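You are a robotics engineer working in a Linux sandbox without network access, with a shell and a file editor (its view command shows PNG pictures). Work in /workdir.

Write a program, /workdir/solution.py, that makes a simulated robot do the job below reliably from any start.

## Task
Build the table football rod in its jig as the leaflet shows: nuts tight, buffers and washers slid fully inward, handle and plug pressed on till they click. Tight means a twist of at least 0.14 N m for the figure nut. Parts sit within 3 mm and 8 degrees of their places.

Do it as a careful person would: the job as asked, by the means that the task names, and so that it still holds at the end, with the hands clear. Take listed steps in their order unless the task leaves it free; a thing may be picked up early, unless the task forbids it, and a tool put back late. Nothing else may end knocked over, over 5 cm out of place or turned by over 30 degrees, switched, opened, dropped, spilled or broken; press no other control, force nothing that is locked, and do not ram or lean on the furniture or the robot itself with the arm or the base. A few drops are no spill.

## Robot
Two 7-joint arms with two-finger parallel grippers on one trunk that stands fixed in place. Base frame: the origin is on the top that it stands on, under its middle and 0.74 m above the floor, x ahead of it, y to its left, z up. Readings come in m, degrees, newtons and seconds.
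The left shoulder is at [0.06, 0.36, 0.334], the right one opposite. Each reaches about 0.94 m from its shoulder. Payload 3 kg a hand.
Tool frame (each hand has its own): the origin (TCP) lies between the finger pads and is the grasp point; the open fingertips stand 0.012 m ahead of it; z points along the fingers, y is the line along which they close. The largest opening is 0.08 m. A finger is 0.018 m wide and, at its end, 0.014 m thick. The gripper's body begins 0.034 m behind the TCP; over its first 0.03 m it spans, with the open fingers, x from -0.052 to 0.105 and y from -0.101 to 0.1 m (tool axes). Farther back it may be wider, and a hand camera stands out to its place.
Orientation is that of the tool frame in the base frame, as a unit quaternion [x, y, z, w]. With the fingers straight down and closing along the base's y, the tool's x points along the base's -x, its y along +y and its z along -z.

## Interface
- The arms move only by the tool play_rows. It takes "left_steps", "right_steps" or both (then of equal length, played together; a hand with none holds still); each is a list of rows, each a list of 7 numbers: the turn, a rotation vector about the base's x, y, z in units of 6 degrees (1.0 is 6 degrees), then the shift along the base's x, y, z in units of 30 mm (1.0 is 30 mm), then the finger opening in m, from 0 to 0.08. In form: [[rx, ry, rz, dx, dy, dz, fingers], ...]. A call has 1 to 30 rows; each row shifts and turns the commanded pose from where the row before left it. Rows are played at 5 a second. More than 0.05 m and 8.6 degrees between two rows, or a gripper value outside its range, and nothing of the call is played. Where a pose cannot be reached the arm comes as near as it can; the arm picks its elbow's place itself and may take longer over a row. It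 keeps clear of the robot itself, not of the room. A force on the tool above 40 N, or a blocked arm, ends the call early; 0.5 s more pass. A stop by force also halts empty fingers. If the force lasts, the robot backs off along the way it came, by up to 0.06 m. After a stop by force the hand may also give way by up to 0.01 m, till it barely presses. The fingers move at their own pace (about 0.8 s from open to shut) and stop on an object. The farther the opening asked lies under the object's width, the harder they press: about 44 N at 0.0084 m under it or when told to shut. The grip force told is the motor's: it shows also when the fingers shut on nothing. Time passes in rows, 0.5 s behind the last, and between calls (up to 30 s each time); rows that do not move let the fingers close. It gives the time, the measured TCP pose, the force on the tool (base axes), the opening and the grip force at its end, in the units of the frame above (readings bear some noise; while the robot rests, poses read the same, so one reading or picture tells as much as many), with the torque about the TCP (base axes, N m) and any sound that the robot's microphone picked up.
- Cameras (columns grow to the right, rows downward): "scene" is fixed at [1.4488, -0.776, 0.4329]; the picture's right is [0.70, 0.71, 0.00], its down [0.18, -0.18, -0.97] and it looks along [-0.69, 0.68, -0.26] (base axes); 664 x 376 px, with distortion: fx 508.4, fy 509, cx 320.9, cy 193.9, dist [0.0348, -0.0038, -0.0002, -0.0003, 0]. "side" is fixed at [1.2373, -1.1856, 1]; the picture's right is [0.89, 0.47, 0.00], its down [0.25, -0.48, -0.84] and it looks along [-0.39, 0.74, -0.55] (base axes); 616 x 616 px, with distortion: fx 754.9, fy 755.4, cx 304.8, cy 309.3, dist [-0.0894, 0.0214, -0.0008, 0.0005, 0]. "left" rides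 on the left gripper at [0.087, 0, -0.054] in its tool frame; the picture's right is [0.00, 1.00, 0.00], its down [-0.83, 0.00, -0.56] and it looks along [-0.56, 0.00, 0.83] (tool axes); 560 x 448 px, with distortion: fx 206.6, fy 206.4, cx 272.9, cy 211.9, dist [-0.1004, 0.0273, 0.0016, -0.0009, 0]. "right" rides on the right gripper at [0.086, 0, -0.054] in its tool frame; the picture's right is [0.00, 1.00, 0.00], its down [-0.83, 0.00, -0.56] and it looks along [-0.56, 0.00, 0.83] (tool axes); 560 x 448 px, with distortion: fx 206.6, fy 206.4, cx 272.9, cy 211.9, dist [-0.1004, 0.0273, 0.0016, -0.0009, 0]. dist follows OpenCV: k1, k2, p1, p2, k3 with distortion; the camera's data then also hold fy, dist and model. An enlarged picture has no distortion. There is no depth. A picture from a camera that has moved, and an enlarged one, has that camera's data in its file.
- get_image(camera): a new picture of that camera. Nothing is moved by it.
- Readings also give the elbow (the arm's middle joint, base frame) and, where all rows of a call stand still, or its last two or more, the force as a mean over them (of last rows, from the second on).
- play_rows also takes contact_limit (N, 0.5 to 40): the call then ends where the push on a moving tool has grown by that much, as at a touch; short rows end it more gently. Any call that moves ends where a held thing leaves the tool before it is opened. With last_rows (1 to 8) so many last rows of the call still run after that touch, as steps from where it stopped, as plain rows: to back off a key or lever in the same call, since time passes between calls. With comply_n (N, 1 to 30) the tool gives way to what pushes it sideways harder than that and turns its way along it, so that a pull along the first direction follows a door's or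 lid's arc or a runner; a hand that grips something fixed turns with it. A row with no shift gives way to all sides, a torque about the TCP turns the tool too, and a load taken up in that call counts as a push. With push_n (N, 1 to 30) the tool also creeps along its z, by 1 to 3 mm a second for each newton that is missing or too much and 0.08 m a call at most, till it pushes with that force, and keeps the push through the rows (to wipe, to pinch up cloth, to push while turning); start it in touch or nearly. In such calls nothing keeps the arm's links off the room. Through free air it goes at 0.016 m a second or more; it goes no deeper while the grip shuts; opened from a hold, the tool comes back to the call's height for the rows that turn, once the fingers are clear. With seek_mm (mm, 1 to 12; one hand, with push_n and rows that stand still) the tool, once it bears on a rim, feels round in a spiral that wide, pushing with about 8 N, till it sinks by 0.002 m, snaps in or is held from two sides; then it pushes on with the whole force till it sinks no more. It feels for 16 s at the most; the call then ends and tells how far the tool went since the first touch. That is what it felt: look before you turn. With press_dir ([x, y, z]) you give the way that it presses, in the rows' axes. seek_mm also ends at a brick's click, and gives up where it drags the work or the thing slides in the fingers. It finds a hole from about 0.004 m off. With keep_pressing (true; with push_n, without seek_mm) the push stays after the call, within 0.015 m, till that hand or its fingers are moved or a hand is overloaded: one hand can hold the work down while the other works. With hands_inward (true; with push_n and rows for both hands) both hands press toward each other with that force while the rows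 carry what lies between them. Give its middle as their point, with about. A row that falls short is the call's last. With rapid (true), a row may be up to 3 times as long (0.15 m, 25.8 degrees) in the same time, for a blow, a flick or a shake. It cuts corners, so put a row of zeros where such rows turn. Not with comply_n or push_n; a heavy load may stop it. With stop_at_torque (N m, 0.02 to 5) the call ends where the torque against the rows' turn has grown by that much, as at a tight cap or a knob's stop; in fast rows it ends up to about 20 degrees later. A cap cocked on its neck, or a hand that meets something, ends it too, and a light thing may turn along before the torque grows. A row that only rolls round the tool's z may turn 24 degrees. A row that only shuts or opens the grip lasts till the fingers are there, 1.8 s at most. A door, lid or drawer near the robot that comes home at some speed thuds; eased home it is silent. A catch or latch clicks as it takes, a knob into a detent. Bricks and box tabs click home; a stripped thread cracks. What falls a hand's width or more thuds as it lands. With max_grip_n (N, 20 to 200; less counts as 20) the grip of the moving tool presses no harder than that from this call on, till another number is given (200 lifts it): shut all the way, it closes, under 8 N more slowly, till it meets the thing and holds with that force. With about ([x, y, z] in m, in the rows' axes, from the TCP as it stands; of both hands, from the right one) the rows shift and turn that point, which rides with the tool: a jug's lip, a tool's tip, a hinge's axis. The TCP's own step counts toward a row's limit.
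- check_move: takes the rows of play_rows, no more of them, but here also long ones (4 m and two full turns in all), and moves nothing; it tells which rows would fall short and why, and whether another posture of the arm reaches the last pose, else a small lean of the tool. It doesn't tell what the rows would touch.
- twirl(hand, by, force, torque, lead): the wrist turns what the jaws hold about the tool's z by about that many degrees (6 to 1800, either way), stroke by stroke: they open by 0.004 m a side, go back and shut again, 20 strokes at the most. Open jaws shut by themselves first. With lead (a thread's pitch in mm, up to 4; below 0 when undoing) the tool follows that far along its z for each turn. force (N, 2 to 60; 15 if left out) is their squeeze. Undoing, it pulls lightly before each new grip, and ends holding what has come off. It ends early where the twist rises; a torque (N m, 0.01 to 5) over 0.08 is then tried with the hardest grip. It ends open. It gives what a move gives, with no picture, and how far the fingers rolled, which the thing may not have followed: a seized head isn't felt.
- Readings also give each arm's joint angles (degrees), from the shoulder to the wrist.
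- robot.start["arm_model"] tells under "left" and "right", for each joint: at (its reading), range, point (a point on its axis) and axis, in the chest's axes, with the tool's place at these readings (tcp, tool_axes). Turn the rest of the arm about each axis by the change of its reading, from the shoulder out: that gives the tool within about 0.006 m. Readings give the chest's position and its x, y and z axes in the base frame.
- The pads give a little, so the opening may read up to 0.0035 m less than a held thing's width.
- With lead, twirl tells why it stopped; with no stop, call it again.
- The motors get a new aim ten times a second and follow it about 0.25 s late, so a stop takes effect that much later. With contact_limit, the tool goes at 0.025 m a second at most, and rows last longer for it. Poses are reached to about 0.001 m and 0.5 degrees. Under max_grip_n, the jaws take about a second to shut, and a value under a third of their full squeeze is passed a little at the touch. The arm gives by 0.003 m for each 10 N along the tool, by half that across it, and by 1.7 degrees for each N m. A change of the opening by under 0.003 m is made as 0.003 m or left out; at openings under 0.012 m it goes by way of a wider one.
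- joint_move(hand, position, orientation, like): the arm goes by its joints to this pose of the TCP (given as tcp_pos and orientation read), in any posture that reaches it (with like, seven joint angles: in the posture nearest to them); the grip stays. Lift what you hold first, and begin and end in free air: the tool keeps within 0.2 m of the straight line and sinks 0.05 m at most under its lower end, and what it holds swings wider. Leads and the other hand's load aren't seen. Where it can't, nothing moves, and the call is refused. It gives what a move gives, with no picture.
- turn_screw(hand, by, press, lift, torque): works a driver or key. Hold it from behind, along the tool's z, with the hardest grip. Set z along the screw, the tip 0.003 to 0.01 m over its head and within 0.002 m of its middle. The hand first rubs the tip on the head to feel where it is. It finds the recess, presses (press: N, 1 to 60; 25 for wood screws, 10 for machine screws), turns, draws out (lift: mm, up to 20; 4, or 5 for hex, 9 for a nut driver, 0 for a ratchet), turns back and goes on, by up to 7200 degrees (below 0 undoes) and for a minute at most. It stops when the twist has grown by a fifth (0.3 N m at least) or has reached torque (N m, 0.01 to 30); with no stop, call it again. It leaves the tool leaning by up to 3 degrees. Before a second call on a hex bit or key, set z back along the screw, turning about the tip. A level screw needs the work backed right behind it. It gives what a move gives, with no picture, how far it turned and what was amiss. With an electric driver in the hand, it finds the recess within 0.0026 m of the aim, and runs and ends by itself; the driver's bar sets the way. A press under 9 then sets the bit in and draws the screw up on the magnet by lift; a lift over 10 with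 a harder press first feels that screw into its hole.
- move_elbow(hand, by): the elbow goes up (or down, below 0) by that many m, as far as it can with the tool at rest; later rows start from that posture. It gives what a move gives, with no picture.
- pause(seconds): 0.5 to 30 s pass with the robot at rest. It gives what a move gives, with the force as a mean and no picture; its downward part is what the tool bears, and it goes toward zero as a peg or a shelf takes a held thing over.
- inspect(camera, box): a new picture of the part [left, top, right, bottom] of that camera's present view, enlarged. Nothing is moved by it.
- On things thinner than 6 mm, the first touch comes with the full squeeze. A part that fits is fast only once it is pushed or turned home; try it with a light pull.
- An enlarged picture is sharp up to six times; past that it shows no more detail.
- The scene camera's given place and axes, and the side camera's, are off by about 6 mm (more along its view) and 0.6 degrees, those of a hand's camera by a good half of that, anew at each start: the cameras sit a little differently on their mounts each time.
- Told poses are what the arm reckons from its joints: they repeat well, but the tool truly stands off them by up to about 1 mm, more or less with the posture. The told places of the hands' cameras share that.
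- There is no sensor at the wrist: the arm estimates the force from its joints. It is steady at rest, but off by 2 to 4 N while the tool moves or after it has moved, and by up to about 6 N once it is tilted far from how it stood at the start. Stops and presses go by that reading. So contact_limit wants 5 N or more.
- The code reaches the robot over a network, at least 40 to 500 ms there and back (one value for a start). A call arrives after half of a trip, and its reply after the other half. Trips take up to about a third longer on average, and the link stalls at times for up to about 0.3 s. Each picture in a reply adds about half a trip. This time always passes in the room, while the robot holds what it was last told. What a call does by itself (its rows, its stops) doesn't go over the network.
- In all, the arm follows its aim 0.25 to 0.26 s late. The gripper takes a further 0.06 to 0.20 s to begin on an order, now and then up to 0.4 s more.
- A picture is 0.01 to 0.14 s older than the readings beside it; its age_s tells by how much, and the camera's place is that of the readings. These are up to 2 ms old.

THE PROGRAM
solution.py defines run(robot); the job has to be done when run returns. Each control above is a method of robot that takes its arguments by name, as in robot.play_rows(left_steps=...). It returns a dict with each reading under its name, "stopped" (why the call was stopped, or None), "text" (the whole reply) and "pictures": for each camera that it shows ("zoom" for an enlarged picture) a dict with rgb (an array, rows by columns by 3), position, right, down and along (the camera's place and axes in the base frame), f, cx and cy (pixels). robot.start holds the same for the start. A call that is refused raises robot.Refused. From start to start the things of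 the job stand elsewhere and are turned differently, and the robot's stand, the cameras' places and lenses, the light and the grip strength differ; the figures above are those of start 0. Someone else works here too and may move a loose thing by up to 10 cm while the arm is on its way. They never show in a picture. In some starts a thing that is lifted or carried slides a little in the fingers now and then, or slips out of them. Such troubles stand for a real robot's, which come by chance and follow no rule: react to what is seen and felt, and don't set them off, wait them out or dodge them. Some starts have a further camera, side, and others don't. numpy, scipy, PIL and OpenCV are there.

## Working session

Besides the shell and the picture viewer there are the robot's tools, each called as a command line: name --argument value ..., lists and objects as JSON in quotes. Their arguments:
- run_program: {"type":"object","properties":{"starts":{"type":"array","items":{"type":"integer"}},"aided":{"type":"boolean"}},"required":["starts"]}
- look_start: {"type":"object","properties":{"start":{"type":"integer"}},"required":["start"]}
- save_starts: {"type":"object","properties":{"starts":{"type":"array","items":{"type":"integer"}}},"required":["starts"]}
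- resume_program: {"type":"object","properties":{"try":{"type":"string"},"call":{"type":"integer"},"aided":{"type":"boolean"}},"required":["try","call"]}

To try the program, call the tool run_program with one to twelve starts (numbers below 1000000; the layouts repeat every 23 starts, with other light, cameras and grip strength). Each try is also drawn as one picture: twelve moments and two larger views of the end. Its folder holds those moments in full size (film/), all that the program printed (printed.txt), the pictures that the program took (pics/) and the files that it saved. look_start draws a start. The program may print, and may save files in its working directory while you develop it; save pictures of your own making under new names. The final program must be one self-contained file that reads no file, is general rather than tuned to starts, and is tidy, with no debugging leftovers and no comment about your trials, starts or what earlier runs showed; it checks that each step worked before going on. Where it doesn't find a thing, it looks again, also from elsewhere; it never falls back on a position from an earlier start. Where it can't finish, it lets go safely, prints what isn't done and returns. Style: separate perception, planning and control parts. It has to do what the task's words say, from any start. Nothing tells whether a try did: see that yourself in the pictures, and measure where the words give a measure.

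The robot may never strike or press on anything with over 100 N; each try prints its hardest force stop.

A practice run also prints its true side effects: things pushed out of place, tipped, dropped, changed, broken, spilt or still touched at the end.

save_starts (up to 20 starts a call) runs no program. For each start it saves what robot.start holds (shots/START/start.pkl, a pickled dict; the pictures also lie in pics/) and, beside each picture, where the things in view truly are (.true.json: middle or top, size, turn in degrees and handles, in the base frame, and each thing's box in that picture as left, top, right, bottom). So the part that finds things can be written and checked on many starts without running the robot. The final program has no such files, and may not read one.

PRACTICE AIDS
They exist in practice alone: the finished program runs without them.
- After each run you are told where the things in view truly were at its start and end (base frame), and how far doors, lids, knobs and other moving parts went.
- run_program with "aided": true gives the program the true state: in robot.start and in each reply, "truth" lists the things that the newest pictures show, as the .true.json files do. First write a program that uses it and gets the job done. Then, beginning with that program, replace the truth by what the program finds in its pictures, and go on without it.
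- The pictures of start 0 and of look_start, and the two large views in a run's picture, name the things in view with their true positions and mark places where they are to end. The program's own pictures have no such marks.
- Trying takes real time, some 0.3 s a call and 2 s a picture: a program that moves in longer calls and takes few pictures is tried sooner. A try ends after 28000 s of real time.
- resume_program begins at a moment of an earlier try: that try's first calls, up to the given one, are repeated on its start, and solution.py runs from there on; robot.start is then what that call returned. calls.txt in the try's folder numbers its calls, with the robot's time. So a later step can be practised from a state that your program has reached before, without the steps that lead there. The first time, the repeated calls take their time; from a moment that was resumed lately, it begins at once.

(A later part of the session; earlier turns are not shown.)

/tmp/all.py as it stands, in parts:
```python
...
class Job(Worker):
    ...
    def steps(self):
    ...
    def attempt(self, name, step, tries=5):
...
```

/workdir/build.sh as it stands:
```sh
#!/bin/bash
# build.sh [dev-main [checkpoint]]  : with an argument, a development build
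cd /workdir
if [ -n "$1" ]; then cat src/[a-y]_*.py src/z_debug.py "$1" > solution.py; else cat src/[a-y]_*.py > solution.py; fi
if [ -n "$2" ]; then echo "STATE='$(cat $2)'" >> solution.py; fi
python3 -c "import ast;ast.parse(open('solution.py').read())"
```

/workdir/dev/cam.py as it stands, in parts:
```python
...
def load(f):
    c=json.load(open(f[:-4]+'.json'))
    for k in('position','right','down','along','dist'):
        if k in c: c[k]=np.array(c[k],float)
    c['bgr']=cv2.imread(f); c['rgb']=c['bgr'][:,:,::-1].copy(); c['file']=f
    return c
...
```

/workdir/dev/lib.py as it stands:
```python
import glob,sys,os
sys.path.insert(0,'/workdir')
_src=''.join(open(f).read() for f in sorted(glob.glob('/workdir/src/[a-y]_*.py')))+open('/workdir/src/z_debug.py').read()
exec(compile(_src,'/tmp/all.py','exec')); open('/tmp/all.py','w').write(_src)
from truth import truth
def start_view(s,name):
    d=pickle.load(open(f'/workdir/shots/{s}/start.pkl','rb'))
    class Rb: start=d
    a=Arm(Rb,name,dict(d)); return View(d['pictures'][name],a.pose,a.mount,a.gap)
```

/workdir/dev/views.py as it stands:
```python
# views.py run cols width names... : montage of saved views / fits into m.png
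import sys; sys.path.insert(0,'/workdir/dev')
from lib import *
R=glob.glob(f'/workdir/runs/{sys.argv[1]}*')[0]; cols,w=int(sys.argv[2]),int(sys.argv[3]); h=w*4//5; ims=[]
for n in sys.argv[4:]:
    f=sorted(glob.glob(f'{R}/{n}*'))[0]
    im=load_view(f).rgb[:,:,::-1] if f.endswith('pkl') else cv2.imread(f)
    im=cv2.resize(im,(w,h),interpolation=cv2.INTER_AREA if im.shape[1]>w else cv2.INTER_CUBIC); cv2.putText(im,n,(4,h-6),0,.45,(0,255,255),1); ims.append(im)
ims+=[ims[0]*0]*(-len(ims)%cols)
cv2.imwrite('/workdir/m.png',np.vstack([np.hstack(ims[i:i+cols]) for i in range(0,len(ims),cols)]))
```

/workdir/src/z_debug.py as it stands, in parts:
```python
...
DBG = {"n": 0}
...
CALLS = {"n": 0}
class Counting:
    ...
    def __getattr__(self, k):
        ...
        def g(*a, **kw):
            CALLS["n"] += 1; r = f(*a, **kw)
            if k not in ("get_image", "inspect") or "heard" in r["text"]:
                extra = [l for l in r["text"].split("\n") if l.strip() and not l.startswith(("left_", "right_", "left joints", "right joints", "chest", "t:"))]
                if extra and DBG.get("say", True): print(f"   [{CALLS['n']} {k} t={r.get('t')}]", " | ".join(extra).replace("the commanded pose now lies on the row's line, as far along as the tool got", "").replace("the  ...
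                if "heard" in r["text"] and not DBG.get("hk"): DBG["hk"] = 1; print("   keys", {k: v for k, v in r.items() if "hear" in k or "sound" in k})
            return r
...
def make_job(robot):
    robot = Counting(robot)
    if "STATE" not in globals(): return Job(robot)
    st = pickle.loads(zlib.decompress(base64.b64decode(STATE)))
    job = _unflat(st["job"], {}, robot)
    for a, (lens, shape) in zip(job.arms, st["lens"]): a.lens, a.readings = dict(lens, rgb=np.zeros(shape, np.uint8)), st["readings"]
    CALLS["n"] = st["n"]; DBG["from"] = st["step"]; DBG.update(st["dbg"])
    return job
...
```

run_program --starts '[2]'

```text
start 2: the program ran to its end; ended at 630 s after 393 calls; force stops 0; side effects: none; picture: runs/033_start2/film.png
truly, at the start (base frame, m): figure back middle [0.62, -0.225, 0.028], turned 90.0 degrees; figure front middle [0.392, 0.295, 0.016], turned 11.0 degrees; figure back middle [0.62, -0.155, 0.028], turned 90.0 degrees; figure front middle [0.657, 0.286, 0.016], turned 139.0 degrees; figure back middle [0.62, -0.085, 0.028], turned 90.0 degrees; figure front middle [0.516, 0.288, 0.016], turned 8.0 degrees; football rod middle [0.361, 0.065, 0.035], turned 180.0 degrees; rod buffer middle [0.651, -0.315, 0.022], turned 180.0 degrees; rod washer middle [0.578, -0.315, 0.022], turned 0.0 degrees; rod buffer middle [0.581, 0.445, 0.022], turned 180.0 degrees; rod washer middle [0.578, 0.375, 0.022], turned 0.0 degrees; figure nut middle [0.66, 0.01, 0.014], turned 90.0 degrees; figure nut middle [0.66, 0.06, 0.014], turned 90.0 degrees; figure nut middle [0.66, 0.11, 0.014], turned 90.0 degrees; rod handle middle [0.651, 0.43, 0.025], turned 180.0 degrees; handle plug middle [0.596, 0.081, 0.022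], turned -124.0 degrees
truly, at the end (base frame, m): figure back middle [0.621, -0.224, 0.028], turned 90.0 degrees; figure front middle [0.409, 0.408, 0.016], turned 90.0 degrees; figure back middle [0.473, -0.155, 0.06], turned 90.0 degrees; figure front middle [0.657, 0.286, 0.016], turned 139.0 degrees; figure back middle [0.473, -0.005, 0.06], turned 90.0 degrees; figure front middle [0.538, 0.304, 0.016], turned 90.0 degrees; football rod middle [0.361, 0.065, 0.035], turned 180.0 degrees; rod buffer middle [0.651, -0.315, 0.022], turned 180.0 degrees; rod washer middle [0.578, -0.315, 0.022], turned 0.0 degrees; rod buffer middle [0.581, 0.445, 0.022], turned 180.0 degrees; rod washer middle [0.578, 0.375, 0.022], turned 0.0 degrees; figure nut middle [0.66, 0.01, 0.014], turned 90.0 degrees; figure nut middle [0.66, 0.06, 0.014], turned 90.0 degrees; figure nut middle [0.66, 0.11, 0.014], turned 90.0 degrees; rod handle middle [0.651, 0.43, 0.025], turned 180.0 degrees; handle plug middle [0.596, 0.081, 0.022], turned -127.0 degrees
 is at the shoulder); short by 0.015 m and 0.0 degrees)
figure back 3: the right arm fell short of its goal
   load [ 603.37 -224.56   64.11   -0.48    0.4     0.  ] held [   1.33   -0.25    0.29  179.98   -0.28 -179.89] gap 29.5 F [0.  0.3 0.7] share 1.00 fit165
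   feel right at [ 604.6 -223.9   23.8] short [ 0.15  0.22 -0.46] F [ 0.6 -0.2  2.4] 
   measure figure back [ 603.48 -224.31   23.05   -0.      0.13    0.01] d [ 0.06 -0.37 -0.    0.    0.07 -0.24] share 1.00 fit166
   laid down at None
  candidate rod [650.69 383.88] -> None 0.03 fit 167
  candidate rod [631.56 380.05] -> None 0.17 fit 168
  candidate rod [578.02 429.77] -> None 0.11 fit 169
  candidate rod [482.41 393.44] -> None 0.15 fit 170
  candidate figure front [595.61  81.39] -> None 0.06 fit 174
  candidate buffer [356.64 327.64] -> None 0.21 fit 181
  candidate buffer [368.58 283.84] -> None 0.19 fit 182
  candidate washer [350.66 104.69] -> None 0.01 fit 183
  candidate washer [350.66  76.82] -> None 0.03 fit 184
  candidate washer [352.65 132.56] -> None 0.02 fit 185
  candidate washer [577.59 377.4 ] -> None 0.05 fit 186
  candidate washer [350.66 255.97] -> None 0.01 fit 187
  candidate washer [699.02 482.9 ] -> None 0.07 fit 188
  candidate washer [348.67 186.3 ] -> None 0.06 fit 189
  candidate washer [348.67   9.14] -> None 0.05 fit 190
  candidate rod [371.47 -58.05] -> None 0.26 fit 191
  candidate rod [ 373.38 -128.8 ] -> None 0.25 fit 192
  candidate rod [ 371.47 -178.52] -> None 0.25 fit 193
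  candidate buffer [ 366.59 -156.16] -> None 0.13 fit 198
  candidate washer [348.67   5.08] -> None 0.01 fit 199
  candidate washer [348.67 -22.79] -> None 0.01 fit 200
  candidate washer [ 348.67 -158.15] -> None 0.06 fit 201
  candidate washer [348.67 -50.66] -> None 0.01 fit 202
  candidate washer [ 579.58 -319.39] -> None 0.01 fit 203
  candidate washer [ 352.65 -191.99] -> None 0.1 fit 204
  candidate washer [348.67 -98.43] -> None 0.0 fit 205
  candidate washer [ 350.66 -235.78] -> None 0.01 fit 206
  candidate washer [ 348.67 -130.28] -> None 0.06 fit 207
Not done: figure back 3, rod, figure front 1, figure front 2, figure front 3, nut 1, tightening nut 1, nut 2, tightening nut 2, nut 3, tightening nut 3, right buffer, sliding the right buffer in, left buffer, sliding the left buffer in, right washer, sliding the right washer in, left washer, sliding the left washer in, handle, pressing the handle on, plug, pressing the plug in, checking the right rings, checking the left rings
```

```bash
cd /workdir && head -120 runs/033_start2/printed.txt | cut -c1-260
```

```text
== finding the jig (call 0 t 0.0 v0 fit0)
== finding the parts (call 38 t 75.5 v18 fit2)
  candidate figure front [595.61  81.4 ] -> None 0.03 fit 7
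  candidate washer [579.58 379.39] -> washer 0.55 fit 14
  candidate washer [699.02 482.9 ] -> None 0.11 fit 15
  candidate washer [ 577.59 -319.38] -> washer 0.54 fit 22
jig [456.01  -4.85  41.04   0.     0.     0.01]
rod 361.3,344.0,-0; e back 601.8,-154.2,-0; e back 601.7,-224.5,-0; e back 602.0,-84.0,-0; nut 660.5,61.6,-0; nut 660.4,11.3,-1; buffer 650.6,-314.5,-0; washer 578.0,-314.6,0;  front 646.2,272.9,49;  front 514.2,305.0,-82;  front 389.3,312.0,-79; handle 651.0,
== figure back 1 (call 63 t 98.8 v40 fit22)
   measure figure back [ 601.96 -154.83   23.07    0.01    0.07    0.08] d [ 0.12 -0.6   0.07  0.    0.03  0.23] share 1.00 fit23
   feel right at [ 603.3 -155.    23.6] short [-0.34  0.17 -0.04] F [-0.6  1.3  0.5] 
   measure nest [ 455.63 -154.94   41.16    0.      0.      0.09] d [-0.4  -0.09  0.12  0.    0.    0.08] share 0.94 fit24
   load [ 454.34 -154.83   68.44   -0.26    0.3     0.11] held [   1.46   -0.23    0.36  179.97   -0.41 -180.  ] gap 29.5 F [-0.9 -0.4 -0.2] share 1.00 fit25
   feel right at [ 456.2 -154.7   55.7] short [-0.11 -0.01 -0.67] F [-1.2 -1.   2.2] 
   load [ 454.65 -154.95   55.38    0.19    0.07    0.13] held [  1.55  -0.25   0.31 179.96  -0.42 179.98] gap 29.5 F [-1.2 -1.   2.2] share 0.89 fit26
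   measure figure back [ 454.58 -155.21   55.46    0.07    0.42    0.01] d [-0.05 -0.27  0.3   0.06  0.42 -0.09] share 0.92 fit27
== figure back 2 (call 79 t 134.0 v45 fit27)
   measure figure back [601.95 -84.83  23.03   0.     0.08   0.01] d [-0.   -0.8   0.01  0.    0.06  0.19] share 0.99 fit28
   feel right at [602.8 -84.6  23.9] short [ 0.15 -0.23 -0.38] F [-0.5  0.1  1.3] 
   measure nest [455.57  -4.99  41.23   0.     0.     0.06] d [-0.44 -0.15  0.2   0.    0.    0.05] share 0.95 fit29
   load [454.15  -5.46  68.59   0.07   0.36   0.02] held [  1.35  -0.26   0.31 179.95  -0.25 179.98] gap 29.5 F [-1.1  0.3  0.4] share 1.00 fit30
   feel right at [455.9  -4.4  55.6] short [ 0.01 -0.34 -0.55] F [-0.5 -0.2  1.3] 
   load [454.5   -4.67  55.34   0.05  -0.06   0.02] held [  1.4   -0.27   0.25 179.93  -0.29 179.98] gap 29.5 F [-0.5 -0.2  1.3] share 0.87 fit31
   measure figure back [454.68  -4.41  55.54   0.22   0.49   0.01] d [ 0.11  0.58  0.3   0.22  0.49 -0.05] share 0.92 fit32
== figure back 3 (call 95 t 164.3 v50 fit32)
   measure figure front [513.84 305.05   8.95   0.01  -0.08 -81.91] d [-0.39  0.09 -0.09 -0.08 -0.01 -0.12] share 1.00 fit33
   feel left at [514.1 304.1  22.7] short [-0.13 -0.02  0.05] F [-0.2 -2.6 -0.2] 
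   load [520.34 304.05  50.18  -0.07   0.07  -0.29] held [   0.8    -0.02   14.02 -179.96    0.15 -179.94] gap 29.7 F [-0.8 -0.6 -0.1] share 0.94 fit34
   feel left at [520.7 304.2  23.3] short [ 0.12 -0.17 -0.33] F [-0.9 -2.5  0.5] 
   measure figure front [519.84 304.08   8.9    0.01  -0.11   0.16] d [-0.16  0.08 -0.06 -0.   -0.03  0.16] share 0.99 fit35
   laid down at [520.   304.     8.95   0.01  -0.08  -0.  ]
   measure figure front [388.93 311.88   8.93  -0.01  -0.03 -78.58] d [-0.42 -0.08 -0.06 -0.02 -0.01  0.1 ] share 0.85 fit36
   measure figure front [397.8  311.18   8.89  -0.01  -0.08 -79.16] d [-3.13 -0.7  -0.04 -0.05 -0.01 -0.58] share 0.99 fit37
   dragged by [12.  0.  0.] to [397.8  311.18   8.89  -0.01  -0.08 -79.16]
   measure figure front [397.83 311.16   8.77  -0.    -0.11 -79.09] d [ 0.03 -0.02 -0.12 -0.04 -0.01  0.07] share 1.00 fit38
   feel left at [411.1 242.6  22.8] short [-0.02 -0.15 -0.09] F [-0.6 -1.9  1.9] 
   [123 play_rows t=235.6] left hand out of reach, approached as far as the arm can: row 17 (row 17: joint 4, 7 at its end (1 is at the shoulder); short by 0.013 m and 7.0 degrees)
figure back 3: the left arm fell short of its goal
   load [398.77 310.79  50.78  -0.26  -0.11 -79.71] held [  69.98    0.02   13.64  179.92   -0.03 -179.9 ] gap 23.1 F [ 0.  -2.   0.6] share 1.00 fit39
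   feel left at [411.  242.5  22.9] short [ 0.15 -0.   -0.3 ] F [-0.5 -1.7 -1.3] 
   measure figure front [396.9  311.14   8.67  -0.    -0.15 -78.67] d [-0.93 -0.02 -0.11 -0.03 -0.01  0.42] share 1.00 fit40
   laid down at None
  candidate figure front [595.61  81.4 ] -> None 0.02 fit 45
  candidate washer [575.6 377.4] -> None 0.04 fit 52
  candidate washer [ 577.59 -319.39] -> washer 0.57 fit 57
   measure figure front [397.13 310.9    8.92  -0.    -0.05 -78.73] d [ 0.15 -0.08 -0.1  -0.05 -0.01 -0.01] share 1.00 fit58
   feel left at [411.1 242.5  23. ] short [-0.29 -0.23 -0.22] F [-0.1 -2.7  1.1] 
   load [392.11 408.61  50.76   0.1   -0.14  -0.26] held [  70.19    0.     13.84  179.99    0.14 -179.97] gap 23.3 F [-1.7 -2.   0.7] share 1.00 fit59
   [165 play_rows t=309.4] stopped in row 12 (left hand): touch; 
   feel left at [461.8 408.2  22.5] short [ 0.42 -0.17  0.15] F [ 0.6 -2.8  3.1] STOP
   measure figure front [391.85 408.54   8.81  -0.    -0.03  -0.28] d [-0.15  0.54 -0.1  -0.    0.02 -0.28] share 1.00 fit60
   laid down at [392.   408.     8.92  -0.    -0.05   0.  ]
   measure figure back [ 601.8  -225.03   22.92   -0.01    0.13    0.02] d [ 0.38 -0.68 -0.07  0.    0.1   0.07] share 1.00 fit61
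   feel right at [ 602.8 -224.9   24. ] short [ 0.   -0.13 -0.58] F [-0.4 -0.3  0.7] 
   [176 play_rows t=335.4] right hand out of reach, approached as far as the arm can: row 17 (row 17: joint 1 at its end (1 is at the shoulder); short by 0.015 m and 0.0 degrees)
figure back 3: the right arm fell short of its goal
   load [ 601.06 -225.26   63.9     0.11    0.21    0.13] held [  1.54  -0.26   0.5  180.    -0.21 179.87] gap 29.5 F [-1.4  0.5  0.2] share 1.00 fit62
   feel right at [ 603.5 -224.7   24.1] short [-0.16 -0.07 -0.67] F [0.  0.7 1.2] 
   measure figure back [ 602.34 -224.94   22.96    0.      0.18    0.14] d [0.54 0.09 0.04 0.01 0.05 0.12] share 0.99 fit63
   laid down at None
  candidate rod [650.68 383.85] -> None 0.08 fit 64
  candidate rod [631.56 380.02] -> None 0.22 fit 65
  candidate rod [482.4  393.41] -> None 0.21 fit 66
  candidate figure front [595.61  83.43] -> None 0.04 fit 70
  candidate buffer [358.63 325.64] -> None 0.13 fit 77
  candidate buffer [368.58 281.85] -> None 0.12 fit 78
  candidate washer [577.59 377.4 ] -> None 0.05 fit 79
  candidate washer [350.66  90.75] -> None 0.06 fit 80
  candidate washer [348.67 186.3 ] -> None 0.07 fit 81
  candidate washer [350.66 248.01] -> None 0.04 fit 82
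  candidate washer [352.65 128.57] -> None 0.03 fit 83
  candidate washer [699.02 480.91] -> None 0.08 fit 84
  candidate washer [348.67  -2.81] -> None 0.11 fit 85
  candidate rod [371.49 -96.26] -> None 0.17 fit 86
  candidate rod [369.58   8.92] -> None 0.27 fit 87
  candidate rod [369.58 -44.63] -> None 0.23 fit 88
  candidate washer [348.67 -94.45] -> None 0.0 fit 93
  candidate washer [348.67 -24.78] -> None 0.02 fit 94
  candidate washer [348.67 -62.6 ] -> None 0.02 fit 95
  candidate washer [ 348.67 -162.13] -> None 0.01 fit 96
  candidate washer [ 579.58 -319.39] -> None 0.0 fit 97
  candidate washer [348.67   3.09] -> None 0.01 fit 98
  candidate washer [ 352.65 -190.  ] -> None 0.04 fit 99
  candidate washer [ 348.67 -122.32] -> None 0.01 fit 100
  candidate washer [346.68  30.96] -> None 0.02 fit 101
  candidate washer [ 348.67 -233.79] -> None 0.04 fit 102
   measure figure back [ 602.33 -224.88   23.03   -0.      0.08    0.1 ] d [ 0.39 -0.52  0.03  0.    0.04 -0.03] share 1.00 fit103
   feel right at [ 603.1 -224.6   23.8] short [ 0.23 -0.28 -0.27] F [-0.3  0.8  1.2] 
   [237 play_rows t=415.9] right hand out of reach, approached as far as the arm can: row 17 (row 17: joint 1 at its end (1 is at the shoulder); short by 0.016 m and 0.0 degrees)
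figure back 3: the right arm fell short of its goal
   load [ 601.95 -225.27   64.55    0.1     0.3     0.55] held [  1.05  -0.27   0.25 179.98  -0.19 179.8 ] gap 29.5 F [-1.   0.2  0.1] share 1.00 fit104
   feel right at [ 603.5 -224.1   23.8] short [-0.12 -0.52 -0.52] F [0.1 1.1 2.9] 
   measure figure back [ 602.75 -224.45   23.03   -0.      0.14    0.08] d [ 0.42  0.43 -0.    0.    0.06 -0.01] share 0.99 fit105
   laid down at None
  candidate rod [650.66 385.79] -> None 0.04 fit 106
  candidate rod [631.53 381.97] -> None 0.18 fit 107
  candidate rod [579.9  429.77] -> None 0.09 fit 108
  candidate figure front [595.62  81.39] -> None 0.04 fit 112
  candidate buffer [358.62 327.64] -> None 0.15 fit 119
  candidate buffer [368.58 283.84] -> None 0.16 fit 120
  candidate washer [581.57 379.39] -> None 0.01 fit 121
  candidate washer [348.67 186.3 ] -> None 0.11 fit 122
  candidate washer [350.66 250.  ] -> None 0.01 fit 123
  candidate washer [352.65  68.86] -> None 0.01 fit 124
  candidate washer [354.64 130.57] -> None 0.16 fit 125
  candidate washer [352.65  96.73] -> None 0.07 fit 126
  candidate washer [348.67  -0.81] -> None 0.01 fit 127
  candidate rod [371.5 -96.3] -> None 0.23 fit 128
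  candidate rod [369.59 -46.59] -> None 0.3 fit 129
  candidate washer [348.67 -26.77] -> None 0.02 fit 134
  candidate washer [348.67 -58.62] -> None 0.01 fit 135
  candidate washer [ 577.59 -319.39] -> washer 0.55 fit 136
  candidate washer [348.67   1.1 ] -> None 0.01 fit 137
  candidate washer [ 348.67 -102.41] -> None 0.01 fit 138
  candidate washer [ 350.66 -168.1 ] -> None 0.03 fit 139
  candidate washer [ 352.66 -195.97] -> None 0.12 fit 140
  candidate washer [ 348.67 -140.23] -> None 0.03 fit 141
  candidate washer [ 348.67 -235.78] -> None 0.05 fit 142
   measure figure back [ 602.6  -224.23   22.92   -0.      0.15    0.02] d [-0.62 -0.21 -0.07  0.    0.12 -0.06] share 1.00 fit143
   feel right at [ 603.7 -223.7   23.5] short [-0.1  -0.53 -0.08] F [-1.1  0.4  0.2] 
```

```bash
cd /workdir && python3 - <<'E'
import pickle,numpy as np
for s in (0,2,5):
    d=pickle.load(open(f'shots/{s}/start.pkl','rb'))
    print(s,d['chest position'],d['chest axes'],d['left_joint angles'],d['right_joint angles'],d['left_elbow'],d['right_elbow'])
    if s==2:
        m=d['arm_model']
        for k in m:
            print(k)
            v=m[k]
            if isinstance(v,dict):
                for kk,vv in v.items():
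                    if isinstance(vv,list) and isinstance(vv[0],dict):
                        for j in vv: print('   ',j)
                    else: print('  ',kk,vv)
            else: print(v)
print(list(d))
E
sed -n 170,178p runs/033_start2/calls.txt | cut -c1-300
```

```text
0 [0.0002, -0.0, 0.3341] [[1.0, 0.0, 0.0], [0.0, 1.0, 0.0], [0.0, 0.0, 1.0]] [2.0, 4.0, 2.7, 116.2, -0.2, 59.8, 4.9] [14.4, 13.6, 4.2, 105.0, -1.0, 61.5, 18.9] [0.164, 0.352, 0.6429] [0.2081, -0.3159, 0.622]
2 [0.0, 0.0001, 0.334] [[1.0, 0.0, 0.0], [0.0, 1.0, 0.0], [0.0, 0.0, 1.0]] [0.2, -2.7, 2.7, 131.7, 0.2, 51.1, 2.8] [-12.1, -8.3, 34.5, 133.8, 5.8, 53.1, 18.6] [0.1271, 0.356, 0.654] [0.091, -0.319, 0.6569]
left
   at [0.19, -2.72, 2.71, 131.67, 0.17, 51.05, 2.82]
   range [[-164.0, 164.0], [-99.0, 99.0], [-164.0, 164.0], [6.0, 174.0], [-164.0, 164.0], [-33.0, 179.0], [-209.0, 119.0]]
   point [[0.06, 0.36, 0.0], [0.06, 0.36, 0.0], [0.045, 0.36, 0.3157], [0.1273, 0.3559, 0.3196], [0.4773, 0.3385, 0.1423], [0.4773, 0.3385, 0.1423], [0.5652, 0.3342, 0.0353]]
   axis [[0.0, 0.0, -1.0], [0.0033, 1.0, 0.0], [0.0475, -0.0002, -0.9989], [0.0506, 0.9987, 0.0022], [-0.7767, 0.0379, 0.6287], [0.0488, 0.9988, 0.0], [0.0001, 0.0, 1.0]]
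   slides [False, False, False, False, False, False, False]
   tcp [0.5652, 0.3342, -0.0647]
   tool_axes [[-1.0, -0.0005, 0.0001], [-0.0005, 1.0, 0.0], [-0.0001, 0.0, -1.0]]
right
   at [-12.14, -8.29, 34.46, 133.85, 5.81, 53.13, 18.57]
   range [[-164.0, 164.0], [-99.0, 99.0], [-164.0, 164.0], [6.0, 174.0], [-164.0, 164.0], [-33.0, 179.0], [-209.0, 119.0]]
   point [[0.06, -0.36, 0.0], [0.06, -0.36, 0.0], [0.0155, -0.3504, 0.3127], [0.0911, -0.3189, 0.3225], [0.4264, -0.1977, 0.1579], [0.4264, -0.1977, 0.1579], [0.5099, -0.1697, 0.0509]]
   axis [[0.0, 0.0, 1.0], [0.2102, 0.9777, 0.0], [-0.141, 0.0303, 0.9896], [-0.3741, 0.9238, -0.0816], [0.7587, 0.2543, -0.5998], [-0.3182, 0.948, -0.0006], [0.0004, -0.0005, -1.0]]
   slides [False, False, False, False, False, False, False]
   tcp [0.5099, -0.1698, -0.0491]
   tool_axes [[-1.0, 0.0002, -0.0004], [0.0002, 1.0, -0.0005], [0.0004, -0.0005, -1.0]]
5 [-0.0001, -0.0, 0.3339] [[1.0, 0.0, 0.0], [0.0, 1.0, 0.0], [0.0, 0.0, 1.0]] [4.9, -4.5, 3.7, 130.7, 0.3, 53.8, 8.3] [23.9, 1.0, 4.6, 115.4, -0.1, 63.6, 28.5] [0.1171, 0.3498, 0.656] [0.1371, -0.3179, 0.6491]
['stopped', 'text', 't', 'left_tcp_pos', 'left_orientation', 'left_contact_force', 'left_ft_torque', 'left_finger_gap', 'left_finger_force', 'left_joint angles', 'left_elbow', 'right_tcp_pos', 'right_orientation', 'right_contact_force', 'right_ft_torque', 'right_finger_gap', 'right_finger_force', 'right_joint angles', 'right_elbow', 'chest position', 'chest axes', 'pictures', 'arm_model']
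170 321.8 s play_rows
171 322.1 s inspect
172 323.6 s play_rows
173 327.3 s play_rows
174 329.2 s play_rows
175 331.1 s play_rows
176 335.4 s play_rows
177 340.1 s play_rows
178 340.5 s inspect
```

View /workdir/runs/033_start2/film.png

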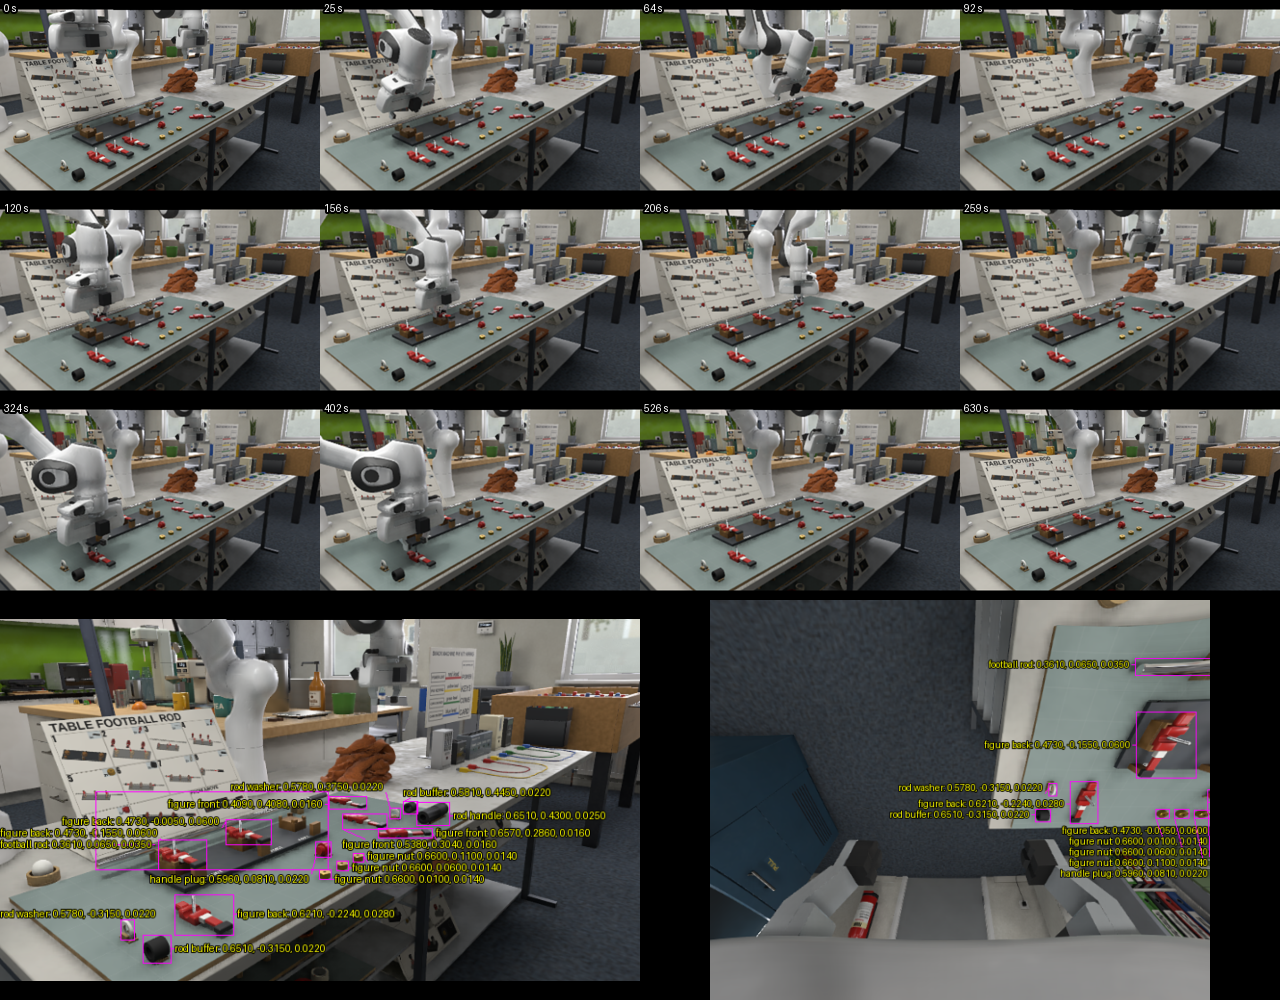

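```bash
cd /workdir && python3 - <<'E'
s=open('src/z_debug.py').read()
s=s.replace('''            CALLS["n"] += 1; r = f(*a, **kw)
''','''            CALLS["n"] += 1; r = f(*a, **kw)
            if "left_joint angles" in r: open("joints.txt", "a").write(f"{CALLS['n']} {k} {r['t']} " + " ".join(f"{h[0].upper()} {np.round(r[h + '_joint angles']).astype(int)} {np.round(np.array(r[h + '_tcp_pos']) * 1e3).astype(int)} e{np.round(np.array(r[h + '_elbow']) * 1e3).astype(int)}" for h in ("right", "left")) + "\\n")
''')
open('src/z_debug.py','w').write(s)
E
cat > dev/t13.py <<'E'
def run(robot):
    DBG["to"]="figure back 3"
    j=make_job(robot)
    for name,step in j.steps():
        j.attempt(name,step,2)
E
./build.sh dev/t13.py
```

```text
(no output)
```

run_program --starts '[2]'

```text
start 2: the program ran to its end; ended at 402 s after 217 calls; force stops 0; side effects: none; picture: runs/034_start2/film.png
truly, at the start (base frame, m): figure back middle [0.62, -0.225, 0.028], turned 90.0 degrees; figure front middle [0.392, 0.295, 0.016], turned 11.0 degrees; figure back middle [0.62, -0.155, 0.028], turned 90.0 degrees; figure front middle [0.657, 0.286, 0.016], turned 139.0 degrees; figure back middle [0.62, -0.085, 0.028], turned 90.0 degrees; figure front middle [0.516, 0.288, 0.016], turned 8.0 degrees; football rod middle [0.361, 0.065, 0.035], turned 180.0 degrees; rod buffer middle [0.651, -0.315, 0.022], turned 180.0 degrees; rod washer middle [0.578, -0.315, 0.022], turned 0.0 degrees; rod buffer middle [0.581, 0.445, 0.022], turned 180.0 degrees; rod washer middle [0.578, 0.375, 0.022], turned 0.0 degrees; figure nut middle [0.66, 0.01, 0.014], turned 90.0 degrees; figure nut middle [0.66, 0.06, 0.014], turned 90.0 degrees; figure nut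 middle [0.66, 0.11, 0.014], turned 90.0 degrees; rod handle middle [0.651, 0.43, 0.025], turned 180.0 degrees; handle plug middle [0.596, 0.081, 0.022], turned -124.0 degrees
truly, at the end (base frame, m): figure back middle [0.62, -0.225, 0.028], turned 90.0 degrees; figure front middle [0.409, 0.416, 0.016], turned 90.0 degrees; figure back middle [0.473, -0.155, 0.06], turned 90.0 degrees; figure front middle [0.657, 0.286, 0.016], turned 139.0 degrees; figure back middle [0.472, -0.005, 0.06], turned 90.0 degrees; figure front middle [0.538, 0.304, 0.016], turned 90.0 degrees; football rod middle [0.361, 0.065, 0.035], turned 180.0 degrees; rod buffer middle [0.651, -0.315, 0.022], turned 180.0 degrees; rod washer middle [0.578, -0.315, 0.022], turned 0.0 degrees; rod buffer middle [0.581, 0.445, 0.022], turned 180.0 degrees; rod washer middle [0.578, 0.375, 0.022], turned 0.0 degrees; figure nut middle [0.66, 0.01, 0.014], turned 90.0 degrees; figure nut middle [0.66, 0.06, 0.014], turned 90.0 degrees; figure nut middle [0.66, 0.11, 0.014], turned 90.0 degrees; rod handle middle [0.651, 0.43, 0.025], turned 180.0 degrees; handle plug middle [0.596, 0.081, 0.022], turned -127.0 degrees

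   load [392.04 416.2   50.71   0.07  -0.52   0.13] held [  47.07   -0.1    13.62 -179.93    0.06  179.99] gap 13.0 F [-0.9 -2.   2. ] share 0.99 fit42
   feel left at [438.7 416.4  23. ] short [ 0.34 -0.28 -0.35] F [-1.5 -2.8  0.9] 
   measure figure front [391.71 416.     8.86  -0.01  -0.16   0.09] d [-0.29 -0.   -0.07 -0.    0.03  0.09] share 0.98 fit43
   laid down at [392.   416.     8.92  -0.01  -0.2    0.  ]
   measure figure back [ 601.78 -225.06   23.04   -0.01    0.15    0.08] d [-0.17 -0.46 -0.08  0.    0.1  -0.01] share 1.00 fit44
   feel right at [ 602.8 -224.7   23.6] short [-0.01 -0.36 -0.06] F [-0.5 -0.1  0.9] 
   [145 play_rows t=286.5] right hand out of reach, approached as far as the arm can: row 17 (row 17: joint 1 at its end (1 is at the shoulder); short by 0.015 m and 0.0 degrees)
figure back 3: the right arm fell short of its goal
   load [ 600.96 -224.58   63.72   -0.33    0.47   -0.16] held [   1.34   -0.08    0.48 -179.98   -0.36  179.93] gap 29.5 F [-1.3 -0.2  0.9] share 1.00 fit45
   feel right at [ 603.  -225.4   23.8] short [ 0.12  0.42 -0.28] F [-1.6  0.2 -0.2] 
   measure figure back [ 602.54 -225.58   23.16   -0.01    0.12    0.33] d [ 0.75 -0.52  0.13  0.   -0.02  0.25] share 1.00 fit46
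   laid down at None
  candidate figure front [595.62  81.4 ] -> None 0.04 fit 51
  candidate washer [575.6 377.4] -> washer 0.57 fit 58
  candidate washer [699.01 482.9 ] -> None 0.07 fit 59
  candidate washer [ 579.58 -319.39] -> washer 0.55 fit 64
   measure figure back [ 602.36 -225.44   23.11   -0.01    0.11    0.43] d [-0.11 -0.24 -0.02  0.    0.08  0.08] share 0.99 fit65
   feel right at [ 603.  -225.4   23.6] short [ 0.36 -0.03  0.01] F [-0.7  0.1  0.7] 
   [185 play_rows t=352.6] right hand out of reach, approached as far as the arm can: row 17 (row 17: joint 1 at its end (1 is at the shoulder); short by 0.015 m and 0.0 degrees)
figure back 3: the right arm fell short of its goal
   load [ 602.78 -225.31   64.34    0.1     0.11    0.4 ] held [  1.12  -0.11   0.16 179.98  -0.12 179.82] gap 29.5 F [ 0.   0.4 -0.4] share 1.00 fit66
   feel right at [ 603.7 -225.4   23.6] short [-0.22  0.08 -0.33] F [-0.5  0.   1.2] 
   measure figure back [ 603.05 -225.38   23.14   -0.01    0.15    0.39] d [ 0.69  0.06  0.02 -0.    0.04 -0.04] share 1.00 fit67
   laid down at None
  candidate figure front [595.62  81.4 ] -> None 0.06 fit 72
  candidate washer [579.58 377.4 ] -> None 0.01 fit 79
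  candidate washer [ 579.58 -319.39] -> None 0.0 fit 84
```

```bash
cd /workdir && grep -v inspect runs/034_start2/joints.txt | awk 'NR<=110' | sed 's/play_rows//; s/  */ /g' | cut -c1-170 | awk 'NR%2==1 || NR>88'
```

```text
1 2.7 R [-12 -8 34 134 6 53 19] [ 510 -170 285] e[ 91 -319 657] L [-11 -18 -11 146 -4 52 -19] [450 520 280] e[ 35 371 659]
4 9.8 R [ -8 2 31 150 -2 28 105] [ 458 -187 140] e[ 148 -329 647] L [-11 -18 -11 146 -4 52 -19] [450 520 280] e[ 35 371 659]
8 18.9 R [ 64 10 -38 141 11 32 17] [ 497 -155 144] e[ 157 -276 634] L [-11 -18 -11 146 -4 52 -19] [450 520 280] e[ 35 371 659]
12 24.5 R [ 62 21 -37 131 26 59 5] [ 453 -155 108] e[ 186 -231 606] L [-11 -18 -11 146 -4 52 -19] [450 520 280] e[ 35 371 659]
16 33.0 R [ 97 5 -74 153 11 26 -77] [ 450 -211 130] e[ 133 -300 647] L [-11 -18 -11 146 -4 52 -19] [450 520 280] e[ 35 371 659]
20 41.4 R [ 38 -33 -58 144 -33 60 3] [ 450 -520 280] e[ -6 -498 622] L [-11 -18 -11 146 -4 52 -19] [450 520 280] e[ 35 371 659]
23 49.9 R [ 38 -33 -57 144 -33 60 3] [ 450 -520 280] e[ -6 -498 622] L [ 13 3 11 149 0 28 105] [458 179 139] e[149 323 646]
27 58.5 R [ 38 -33 -57 144 -32 60 3] [ 450 -520 280] e[ -6 -498 623] L [ 64 11 -36 140 12 32 18] [497 145 142] e[159 270 632]
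31 64.3 R [ 38 -33 -57 144 -32 60 3] [ 450 -520 280] e[ -6 -498 623] L [ 60 21 -35 130 26 59 6] [453 145 107] e[189 230 604]
35 72.8 R [ 38 -33 -57 144 -32 60 3] [ 450 -520 280] e[ -6 -498 623] L [ 79 3 -56 152 7 26 -73] [450 201 130] e[139 310 647]
39 81.2 R [ 38 -34 -58 144 -33 60 3] [ 450 -520 280] e[ -7 -501 621] L [ 75 17 -67 118 18 74 -2] [555 250 261] e[165 263 628]
55 98.9 R [ 66 14 -51 114 15 74 7] [ 555 -191 265] e[ 171 -271 628] L [ 44 -40 -62 144 -39 63 8] [450 520 280] e[-13 532 602]
67 110.8 R [ 56 38 -35 118 37 35 -4] [ 603 -155 58] e[ 237 -179 540] L [ 44 -40 -62 144 -39 63 8] [450 520 280] e[-13 532 602]
69 116.3 R [ 55 43 -32 116 41 33 -6] [ 603 -155 24] e[ 250 -169 519] L [ 44 -40 -62 144 -39 63 8] [450 520 280] e[-13 531 602]
71 121.2 R [ 70 23 -44 134 29 33 3] [ 528 -155 111] e[ 175 -214 602] L [ 44 -40 -62 144 -39 63 8] [450 520 280] e[-13 531 602]
75 127.0 R [ 72 21 -38 145 36 22 1] [ 456 -155 67] e[ 163 -209 605] L [ 44 -39 -62 144 -39 63 8] [450 520 280] e[-13 531 602]
78 132.8 R [ 70 23 -35 144 39 21 -1] [ 456 -155 56] e[ 170 -202 598] L [ 44 -39 -62 144 -39 63 8] [450 520 280] e[-13 531 602]
81 139.2 R [ 62 41 -35 112 37 39 3] [603 -85 64] e[ 225 -155 528] L [ 44 -39 -62 144 -39 63 8] [450 520 280] e[-13 531 602]
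84 144.7 R [ 59 46 -32 110 39 36 2] [603 -85 24] e[ 240 -147 505] L [ 44 -39 -62 144 -39 63 8] [450 520 280] e[-13 531 602]
86 148.4 R [ 59 44 -32 110 38 37 2] [603 -85 39] e[ 236 -152 514] L [ 44 -39 -62 144 -39 63 8] [450 520 280] e[-13 531 602]
89 154.9 R [ 80 30 -35 129 35 30 18] [456 -5 69] e[ 145 -154 573] L [ 44 -39 -62 144 -39 63 8] [450 520 280] e[-13 531 602]
92 161.0 R [ 80 33 -34 128 38 30 16] [456 -4 56] e[ 147 -145 564] L [ 44 -39 -62 144 -39 63 8] [450 520 280] e[-13 531 602]
95 165.7 R [ 83 28 -38 129 33 32 19] [456 -5 90] e[ 137 -163 583] L [ 44 -39 -62 144 -39 63 8] [450 520 280] e[-13 531 602]
98 175.3 R [ 46 -43 -64 143 -42 65 10] [ 450 -520 280] e[ -16 -547 591] L [ 117 -42 -118 139 -66 40 -30] [514 304 64] e[233 540 545]
101 180.9 R [ 46 -43 -64 143 -42 65 10] [ 450 -520 280] e[ -16 -547 591] L [ 122 -46 -125 136 -73 38 -26] [514 304 23] e[257 545 518]
103 184.8 R [ 46 -43 -64 143 -42 65 10] [ 450 -520 280] e[ -16 -547 591] L [ 120 -45 -122 137 -71 39 -27] [514 304 38] e[248 544 527]
106 192.2 R [ 46 -43 -64 143 -42 65 10] [ 450 -520 280] e[ -16 -547 591] L [ 132 -34 -133 138 -57 29 47] [520 304 43] e[255 486 564]
108 197.3 R [ 46 -43 -64 143 -42 65 10] [ 450 -520 280] e[ -16 -547 591] L [ 135 -37 -137 137 -61 28 50] [520 305 24] e[268 490 550]
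111 204.9 R [ 46 -43 -64 143 -42 65 10] [ 450 -520 280] e[ -16 -547 591] L [ 105 -23 -113 161 -66 23 -5] [390 310 65] e[173 487 613]
114 210.1 R [ 46 -43 -64 143 -42 65 10] [ 450 -520 280] e[ -16 -547 591] L [ 116 -29 -126 157 -79 23 4] [389 311 35] e[205 507 587]
116 219.4 R [ 46 -43 -64 143 -42 65 10] [ 450 -520 280] e[ -16 -547 591] L [ 108 -27 -115 157 -66 26 -5] [413 311 64] e[184 503 600]
120 225.3 R [ 46 -42 -64 143 -42 65 10] [ 450 -520 280] e[ -16 -546 591] L [ 120 -26 -128 157 -75 22 2] [397 310 38] e[209 489 595]
122 234.0 R [ 46 -42 -64 143 -42 65 10] [ 450 -520 280] e[ -16 -546 591] L [ 121 -30 -128 153 -73 24 0] [421 310 35] e[218 499 583]
125 240.7 R [ 46 -42 -64 143 -42 65 10] [ 450 -520 280] e[ -16 -546 591] L [ 120 -24 -118 156 -61 24 -21] [415 264 65] e[206 468 605]
128 246.2 R [ 46 -42 -64 143 -42 65 10] [ 450 -520 280] e[ -16 -546 591] L [ 132 -32 -133 151 -75 23 -10] [416 264 23] e[248 479 573]
130 250.0 R [ 46 -42 -64 143 -42 65 10] [ 450 -520 280] e[ -16 -546 591] L [ 128 -29 -128 153 -71 24 -14] [416 264 38] e[234 475 586]
133 257.4 R [ 46 -42 -64 143 -42 65 10] [ 450 -520 280] e[ -16 -546 591] L [ 119 -22 -139 153 -56 17 32] [439 416 42] e[193 491 602]
135 262.4 R [ 46 -42 -64 143 -42 65 10] [ 450 -520 280] e[ -16 -546 591] L [ 123 -26 -145 150 -63 16 38] [439 416 23] e[210 502 587]
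138 269.0 R [ 46 -42 -64 144 -42 65 10] [ 450 -520 280] e[ -16 -546 592] L [ 39 -35 -59 144 -34 60 4] [450 520 280] e[ -8 507 618]
141 274.8 R [ 145 -43 -133 121 -52 40 48] [ 603 -226 57] e[ 304 -458 527] L [ 39 -35 -59 144 -34 60 4] [450 520 280] e[ -8 507 618]
143 280.2 R [ 143 -50 -132 118 -61 41 53] [ 603 -225 24] e[ 320 -477 493] L [ 39 -35 -59 144 -34 60 4] [450 520 280] e[ -8 507 618]
145 286.5 R [164 -91 -91 98 -92 89 81] [541 84 111] e[ 386 -371 325] L [ 39 -35 -59 144 -34 60 4] [450 520 280] e[ -8 507 618]
148 293.6 R [ 124 -83 -104 117 -90 74 60] [ 603 -225 44] e[ 301 -579 355] L [ 39 -35 -59 144 -34 60 4] [450 520 280] e[ -8 507 618]
150 298.4 R [ 124 -84 -106 116 -92 72 60] [ 603 -225 24] e[ 304 -577 347] L [ 39 -35 -59 144 -34 60 4] [450 520 280] e[ -8 507 618]
153 303.6 R [ 123 -81 -102 118 -88 75 59] [ 603 -225 65] e[ 298 -581 364] L [ 39 -35 -59 144 -34 60 4] [450 520 280] e[ -8 507 618]
154 306.5 R [121 -79 -96 119 -83 79 59] [ 604 -225 120] e[ 292 -583 388] L [ 39 -35 -59 144 -34 60 4] [450 520 280] e[ -8 507 618]
155 310.2 R [ 66 -82 -69 139 -68 97 28] [ 450 -520 281] e[ 4 -673 408] L [ 39 -35 -59 144 -34 60 4] [450 521 280] e[ -8 507 618]
156 313.4 R [ 66 -82 -69 140 -68 97 28] [ 450 -520 280] e[ 4 -673 408] L [ 68 13 -60 118 14 73 1] [555 250 261] e[168 281 632]
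171 327.8 R [ 66 -82 -69 140 -68 97 28] [ 450 -520 280] e[ 4 -673 409] L [ 40 -36 -60 144 -35 61 5] [450 520 280] e[ -9 512 615]
172 331.3 R [126 -66 -85 110 -52 96 56] [ 556 -192 265] e[ 294 -544 469] L [ 40 -36 -60 144 -35 61 5] [450 520 280] e[ -9 512 615]
179 339.0 R [ 125 -74 -106 118 -82 69 59] [ 604 -225 64] e[ 302 -569 399] L [ 40 -36 -60 144 -35 61 5] [450 520 280] e[ -9 512 615]
181 340.8 R [ 125 -74 -107 118 -83 68 59] [ 604 -225 57] e[ 304 -568 396] L [ 40 -36 -60 144 -35 61 5] [450 520 280] e[ -9 512 615]
182 344.5 R [ 126 -77 -110 116 -86 67 60] [ 603 -225 24] e[ 309 -566 377] L [ 40 -36 -60 144 -35 61 5] [450 520 280] e[ -9 512 615]
183 346.1 R [ 126 -77 -110 116 -86 67 60] [ 603 -225 24] e[ 309 -566 377] L [ 40 -36 -60 144 -35 61 5] [450 520 280] e[ -9 512 615]
184 348.2 R [ 126 -76 -108 117 -85 68 59] [ 604 -226 39] e[ 306 -568 386] L [ 40 -36 -60 144 -35 61 5] [450 520 280] e[ -9 512 615]
185 352.6 R [164 -93 -90 97 -93 91 81] [540 84 111] e[ 386 -369 319] L [ 40 -36 -60 144 -35 61 5] [450 520 280] e[ -9 512 615]
186 357.3 R [ 122 -83 -101 118 -89 77 59] [ 604 -225 64] e[ 298 -583 356] L [ 40 -36 -60 144 -35 61 5] [450 520 280] e[ -9 512 615]
188 359.7 R [ 124 -81 -105 117 -89 73 60] [ 603 -225 44] e[ 302 -577 362] L [ 40 -36 -60 144 -35 61 5] [450 520 280] e[ -9 512 615]
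189 363.1 R [ 125 -82 -107 116 -90 71 60] [ 604 -225 24] e[ 305 -575 354] L [ 40 -36 -60 144 -35 61 5] [450 520 280] e[ -9 512 615]
190 364.8 R [ 125 -82 -107 116 -90 71 60] [ 604 -225 24] e[ 305 -575 354] L [ 40 -36 -60 144 -35 61 5] [450 520 280] e[ -9 512 615]
191 367.5 R [ 123 -79 -103 118 -86 73 59] [ 603 -226 64] e[ 300 -578 374] L [ 40 -36 -60 144 -35 61 5] [450 520 280] e[ -9 512 615]
193 369.7 R [ 123 -79 -103 118 -86 74 59] [ 603 -226 65] e[ 299 -578 375] L [ 40 -36 -60 144 -35 61 5] [450 520 280] e[ -9 512 615]
194 372.5 R [121 -76 -97 119 -81 77 58] [ 603 -225 120] e[ 291 -581 398] L [ 40 -36 -60 144 -35 61 5] [450 520 280] e[ -9 512 615]
195 376.2 R [ 65 -80 -69 140 -67 96 28] [ 450 -520 280] e[ 1 -670 417] L [ 40 -36 -60 144 -35 61 5] [450 520 280] e[ -9 512 615]
196 379.4 R [ 65 -80 -69 140 -67 96 28] [ 450 -520 280] e[ 1 -670 417] L [ 69 14 -61 118 15 73 1] [555 250 260] e[169 276 631]
210 392.9 R [ 65 -80 -69 140 -67 96 28] [ 450 -520 280] e[ 1 -670 417] L [ 42 -37 -61 144 -37 62 6] [450 520 280] e[-10 521 609]
```

```bash
cd /workdir && python3 dev/views.py 033 4 400 fit014 fit022 fit052 fit057 fit064 fit066 fit086 fit087 && ls runs/033_start2/v*full* | head -20
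```

```text
runs/033_start2/v001_right_full.pkl
runs/033_start2/v010_left_full.pkl
runs/033_start2/v019_left_full.pkl
runs/033_start2/v033_right_full.pkl
runs/033_start2/v059_left_full.pkl
runs/033_start2/v072_right_full.pkl
runs/033_start2/v084_left_full.pkl
runs/033_start2/v107_right_full.pkl
runs/033_start2/v128_left_full.pkl
runs/033_start2/v151_right_full.pkl
runs/033_start2/v170_left_full.pkl
runs/033_start2/v184_right_full.pkl
runs/033_start2/v193_left_full.pkl
runs/033_start2/v218_right_full.pkl
```

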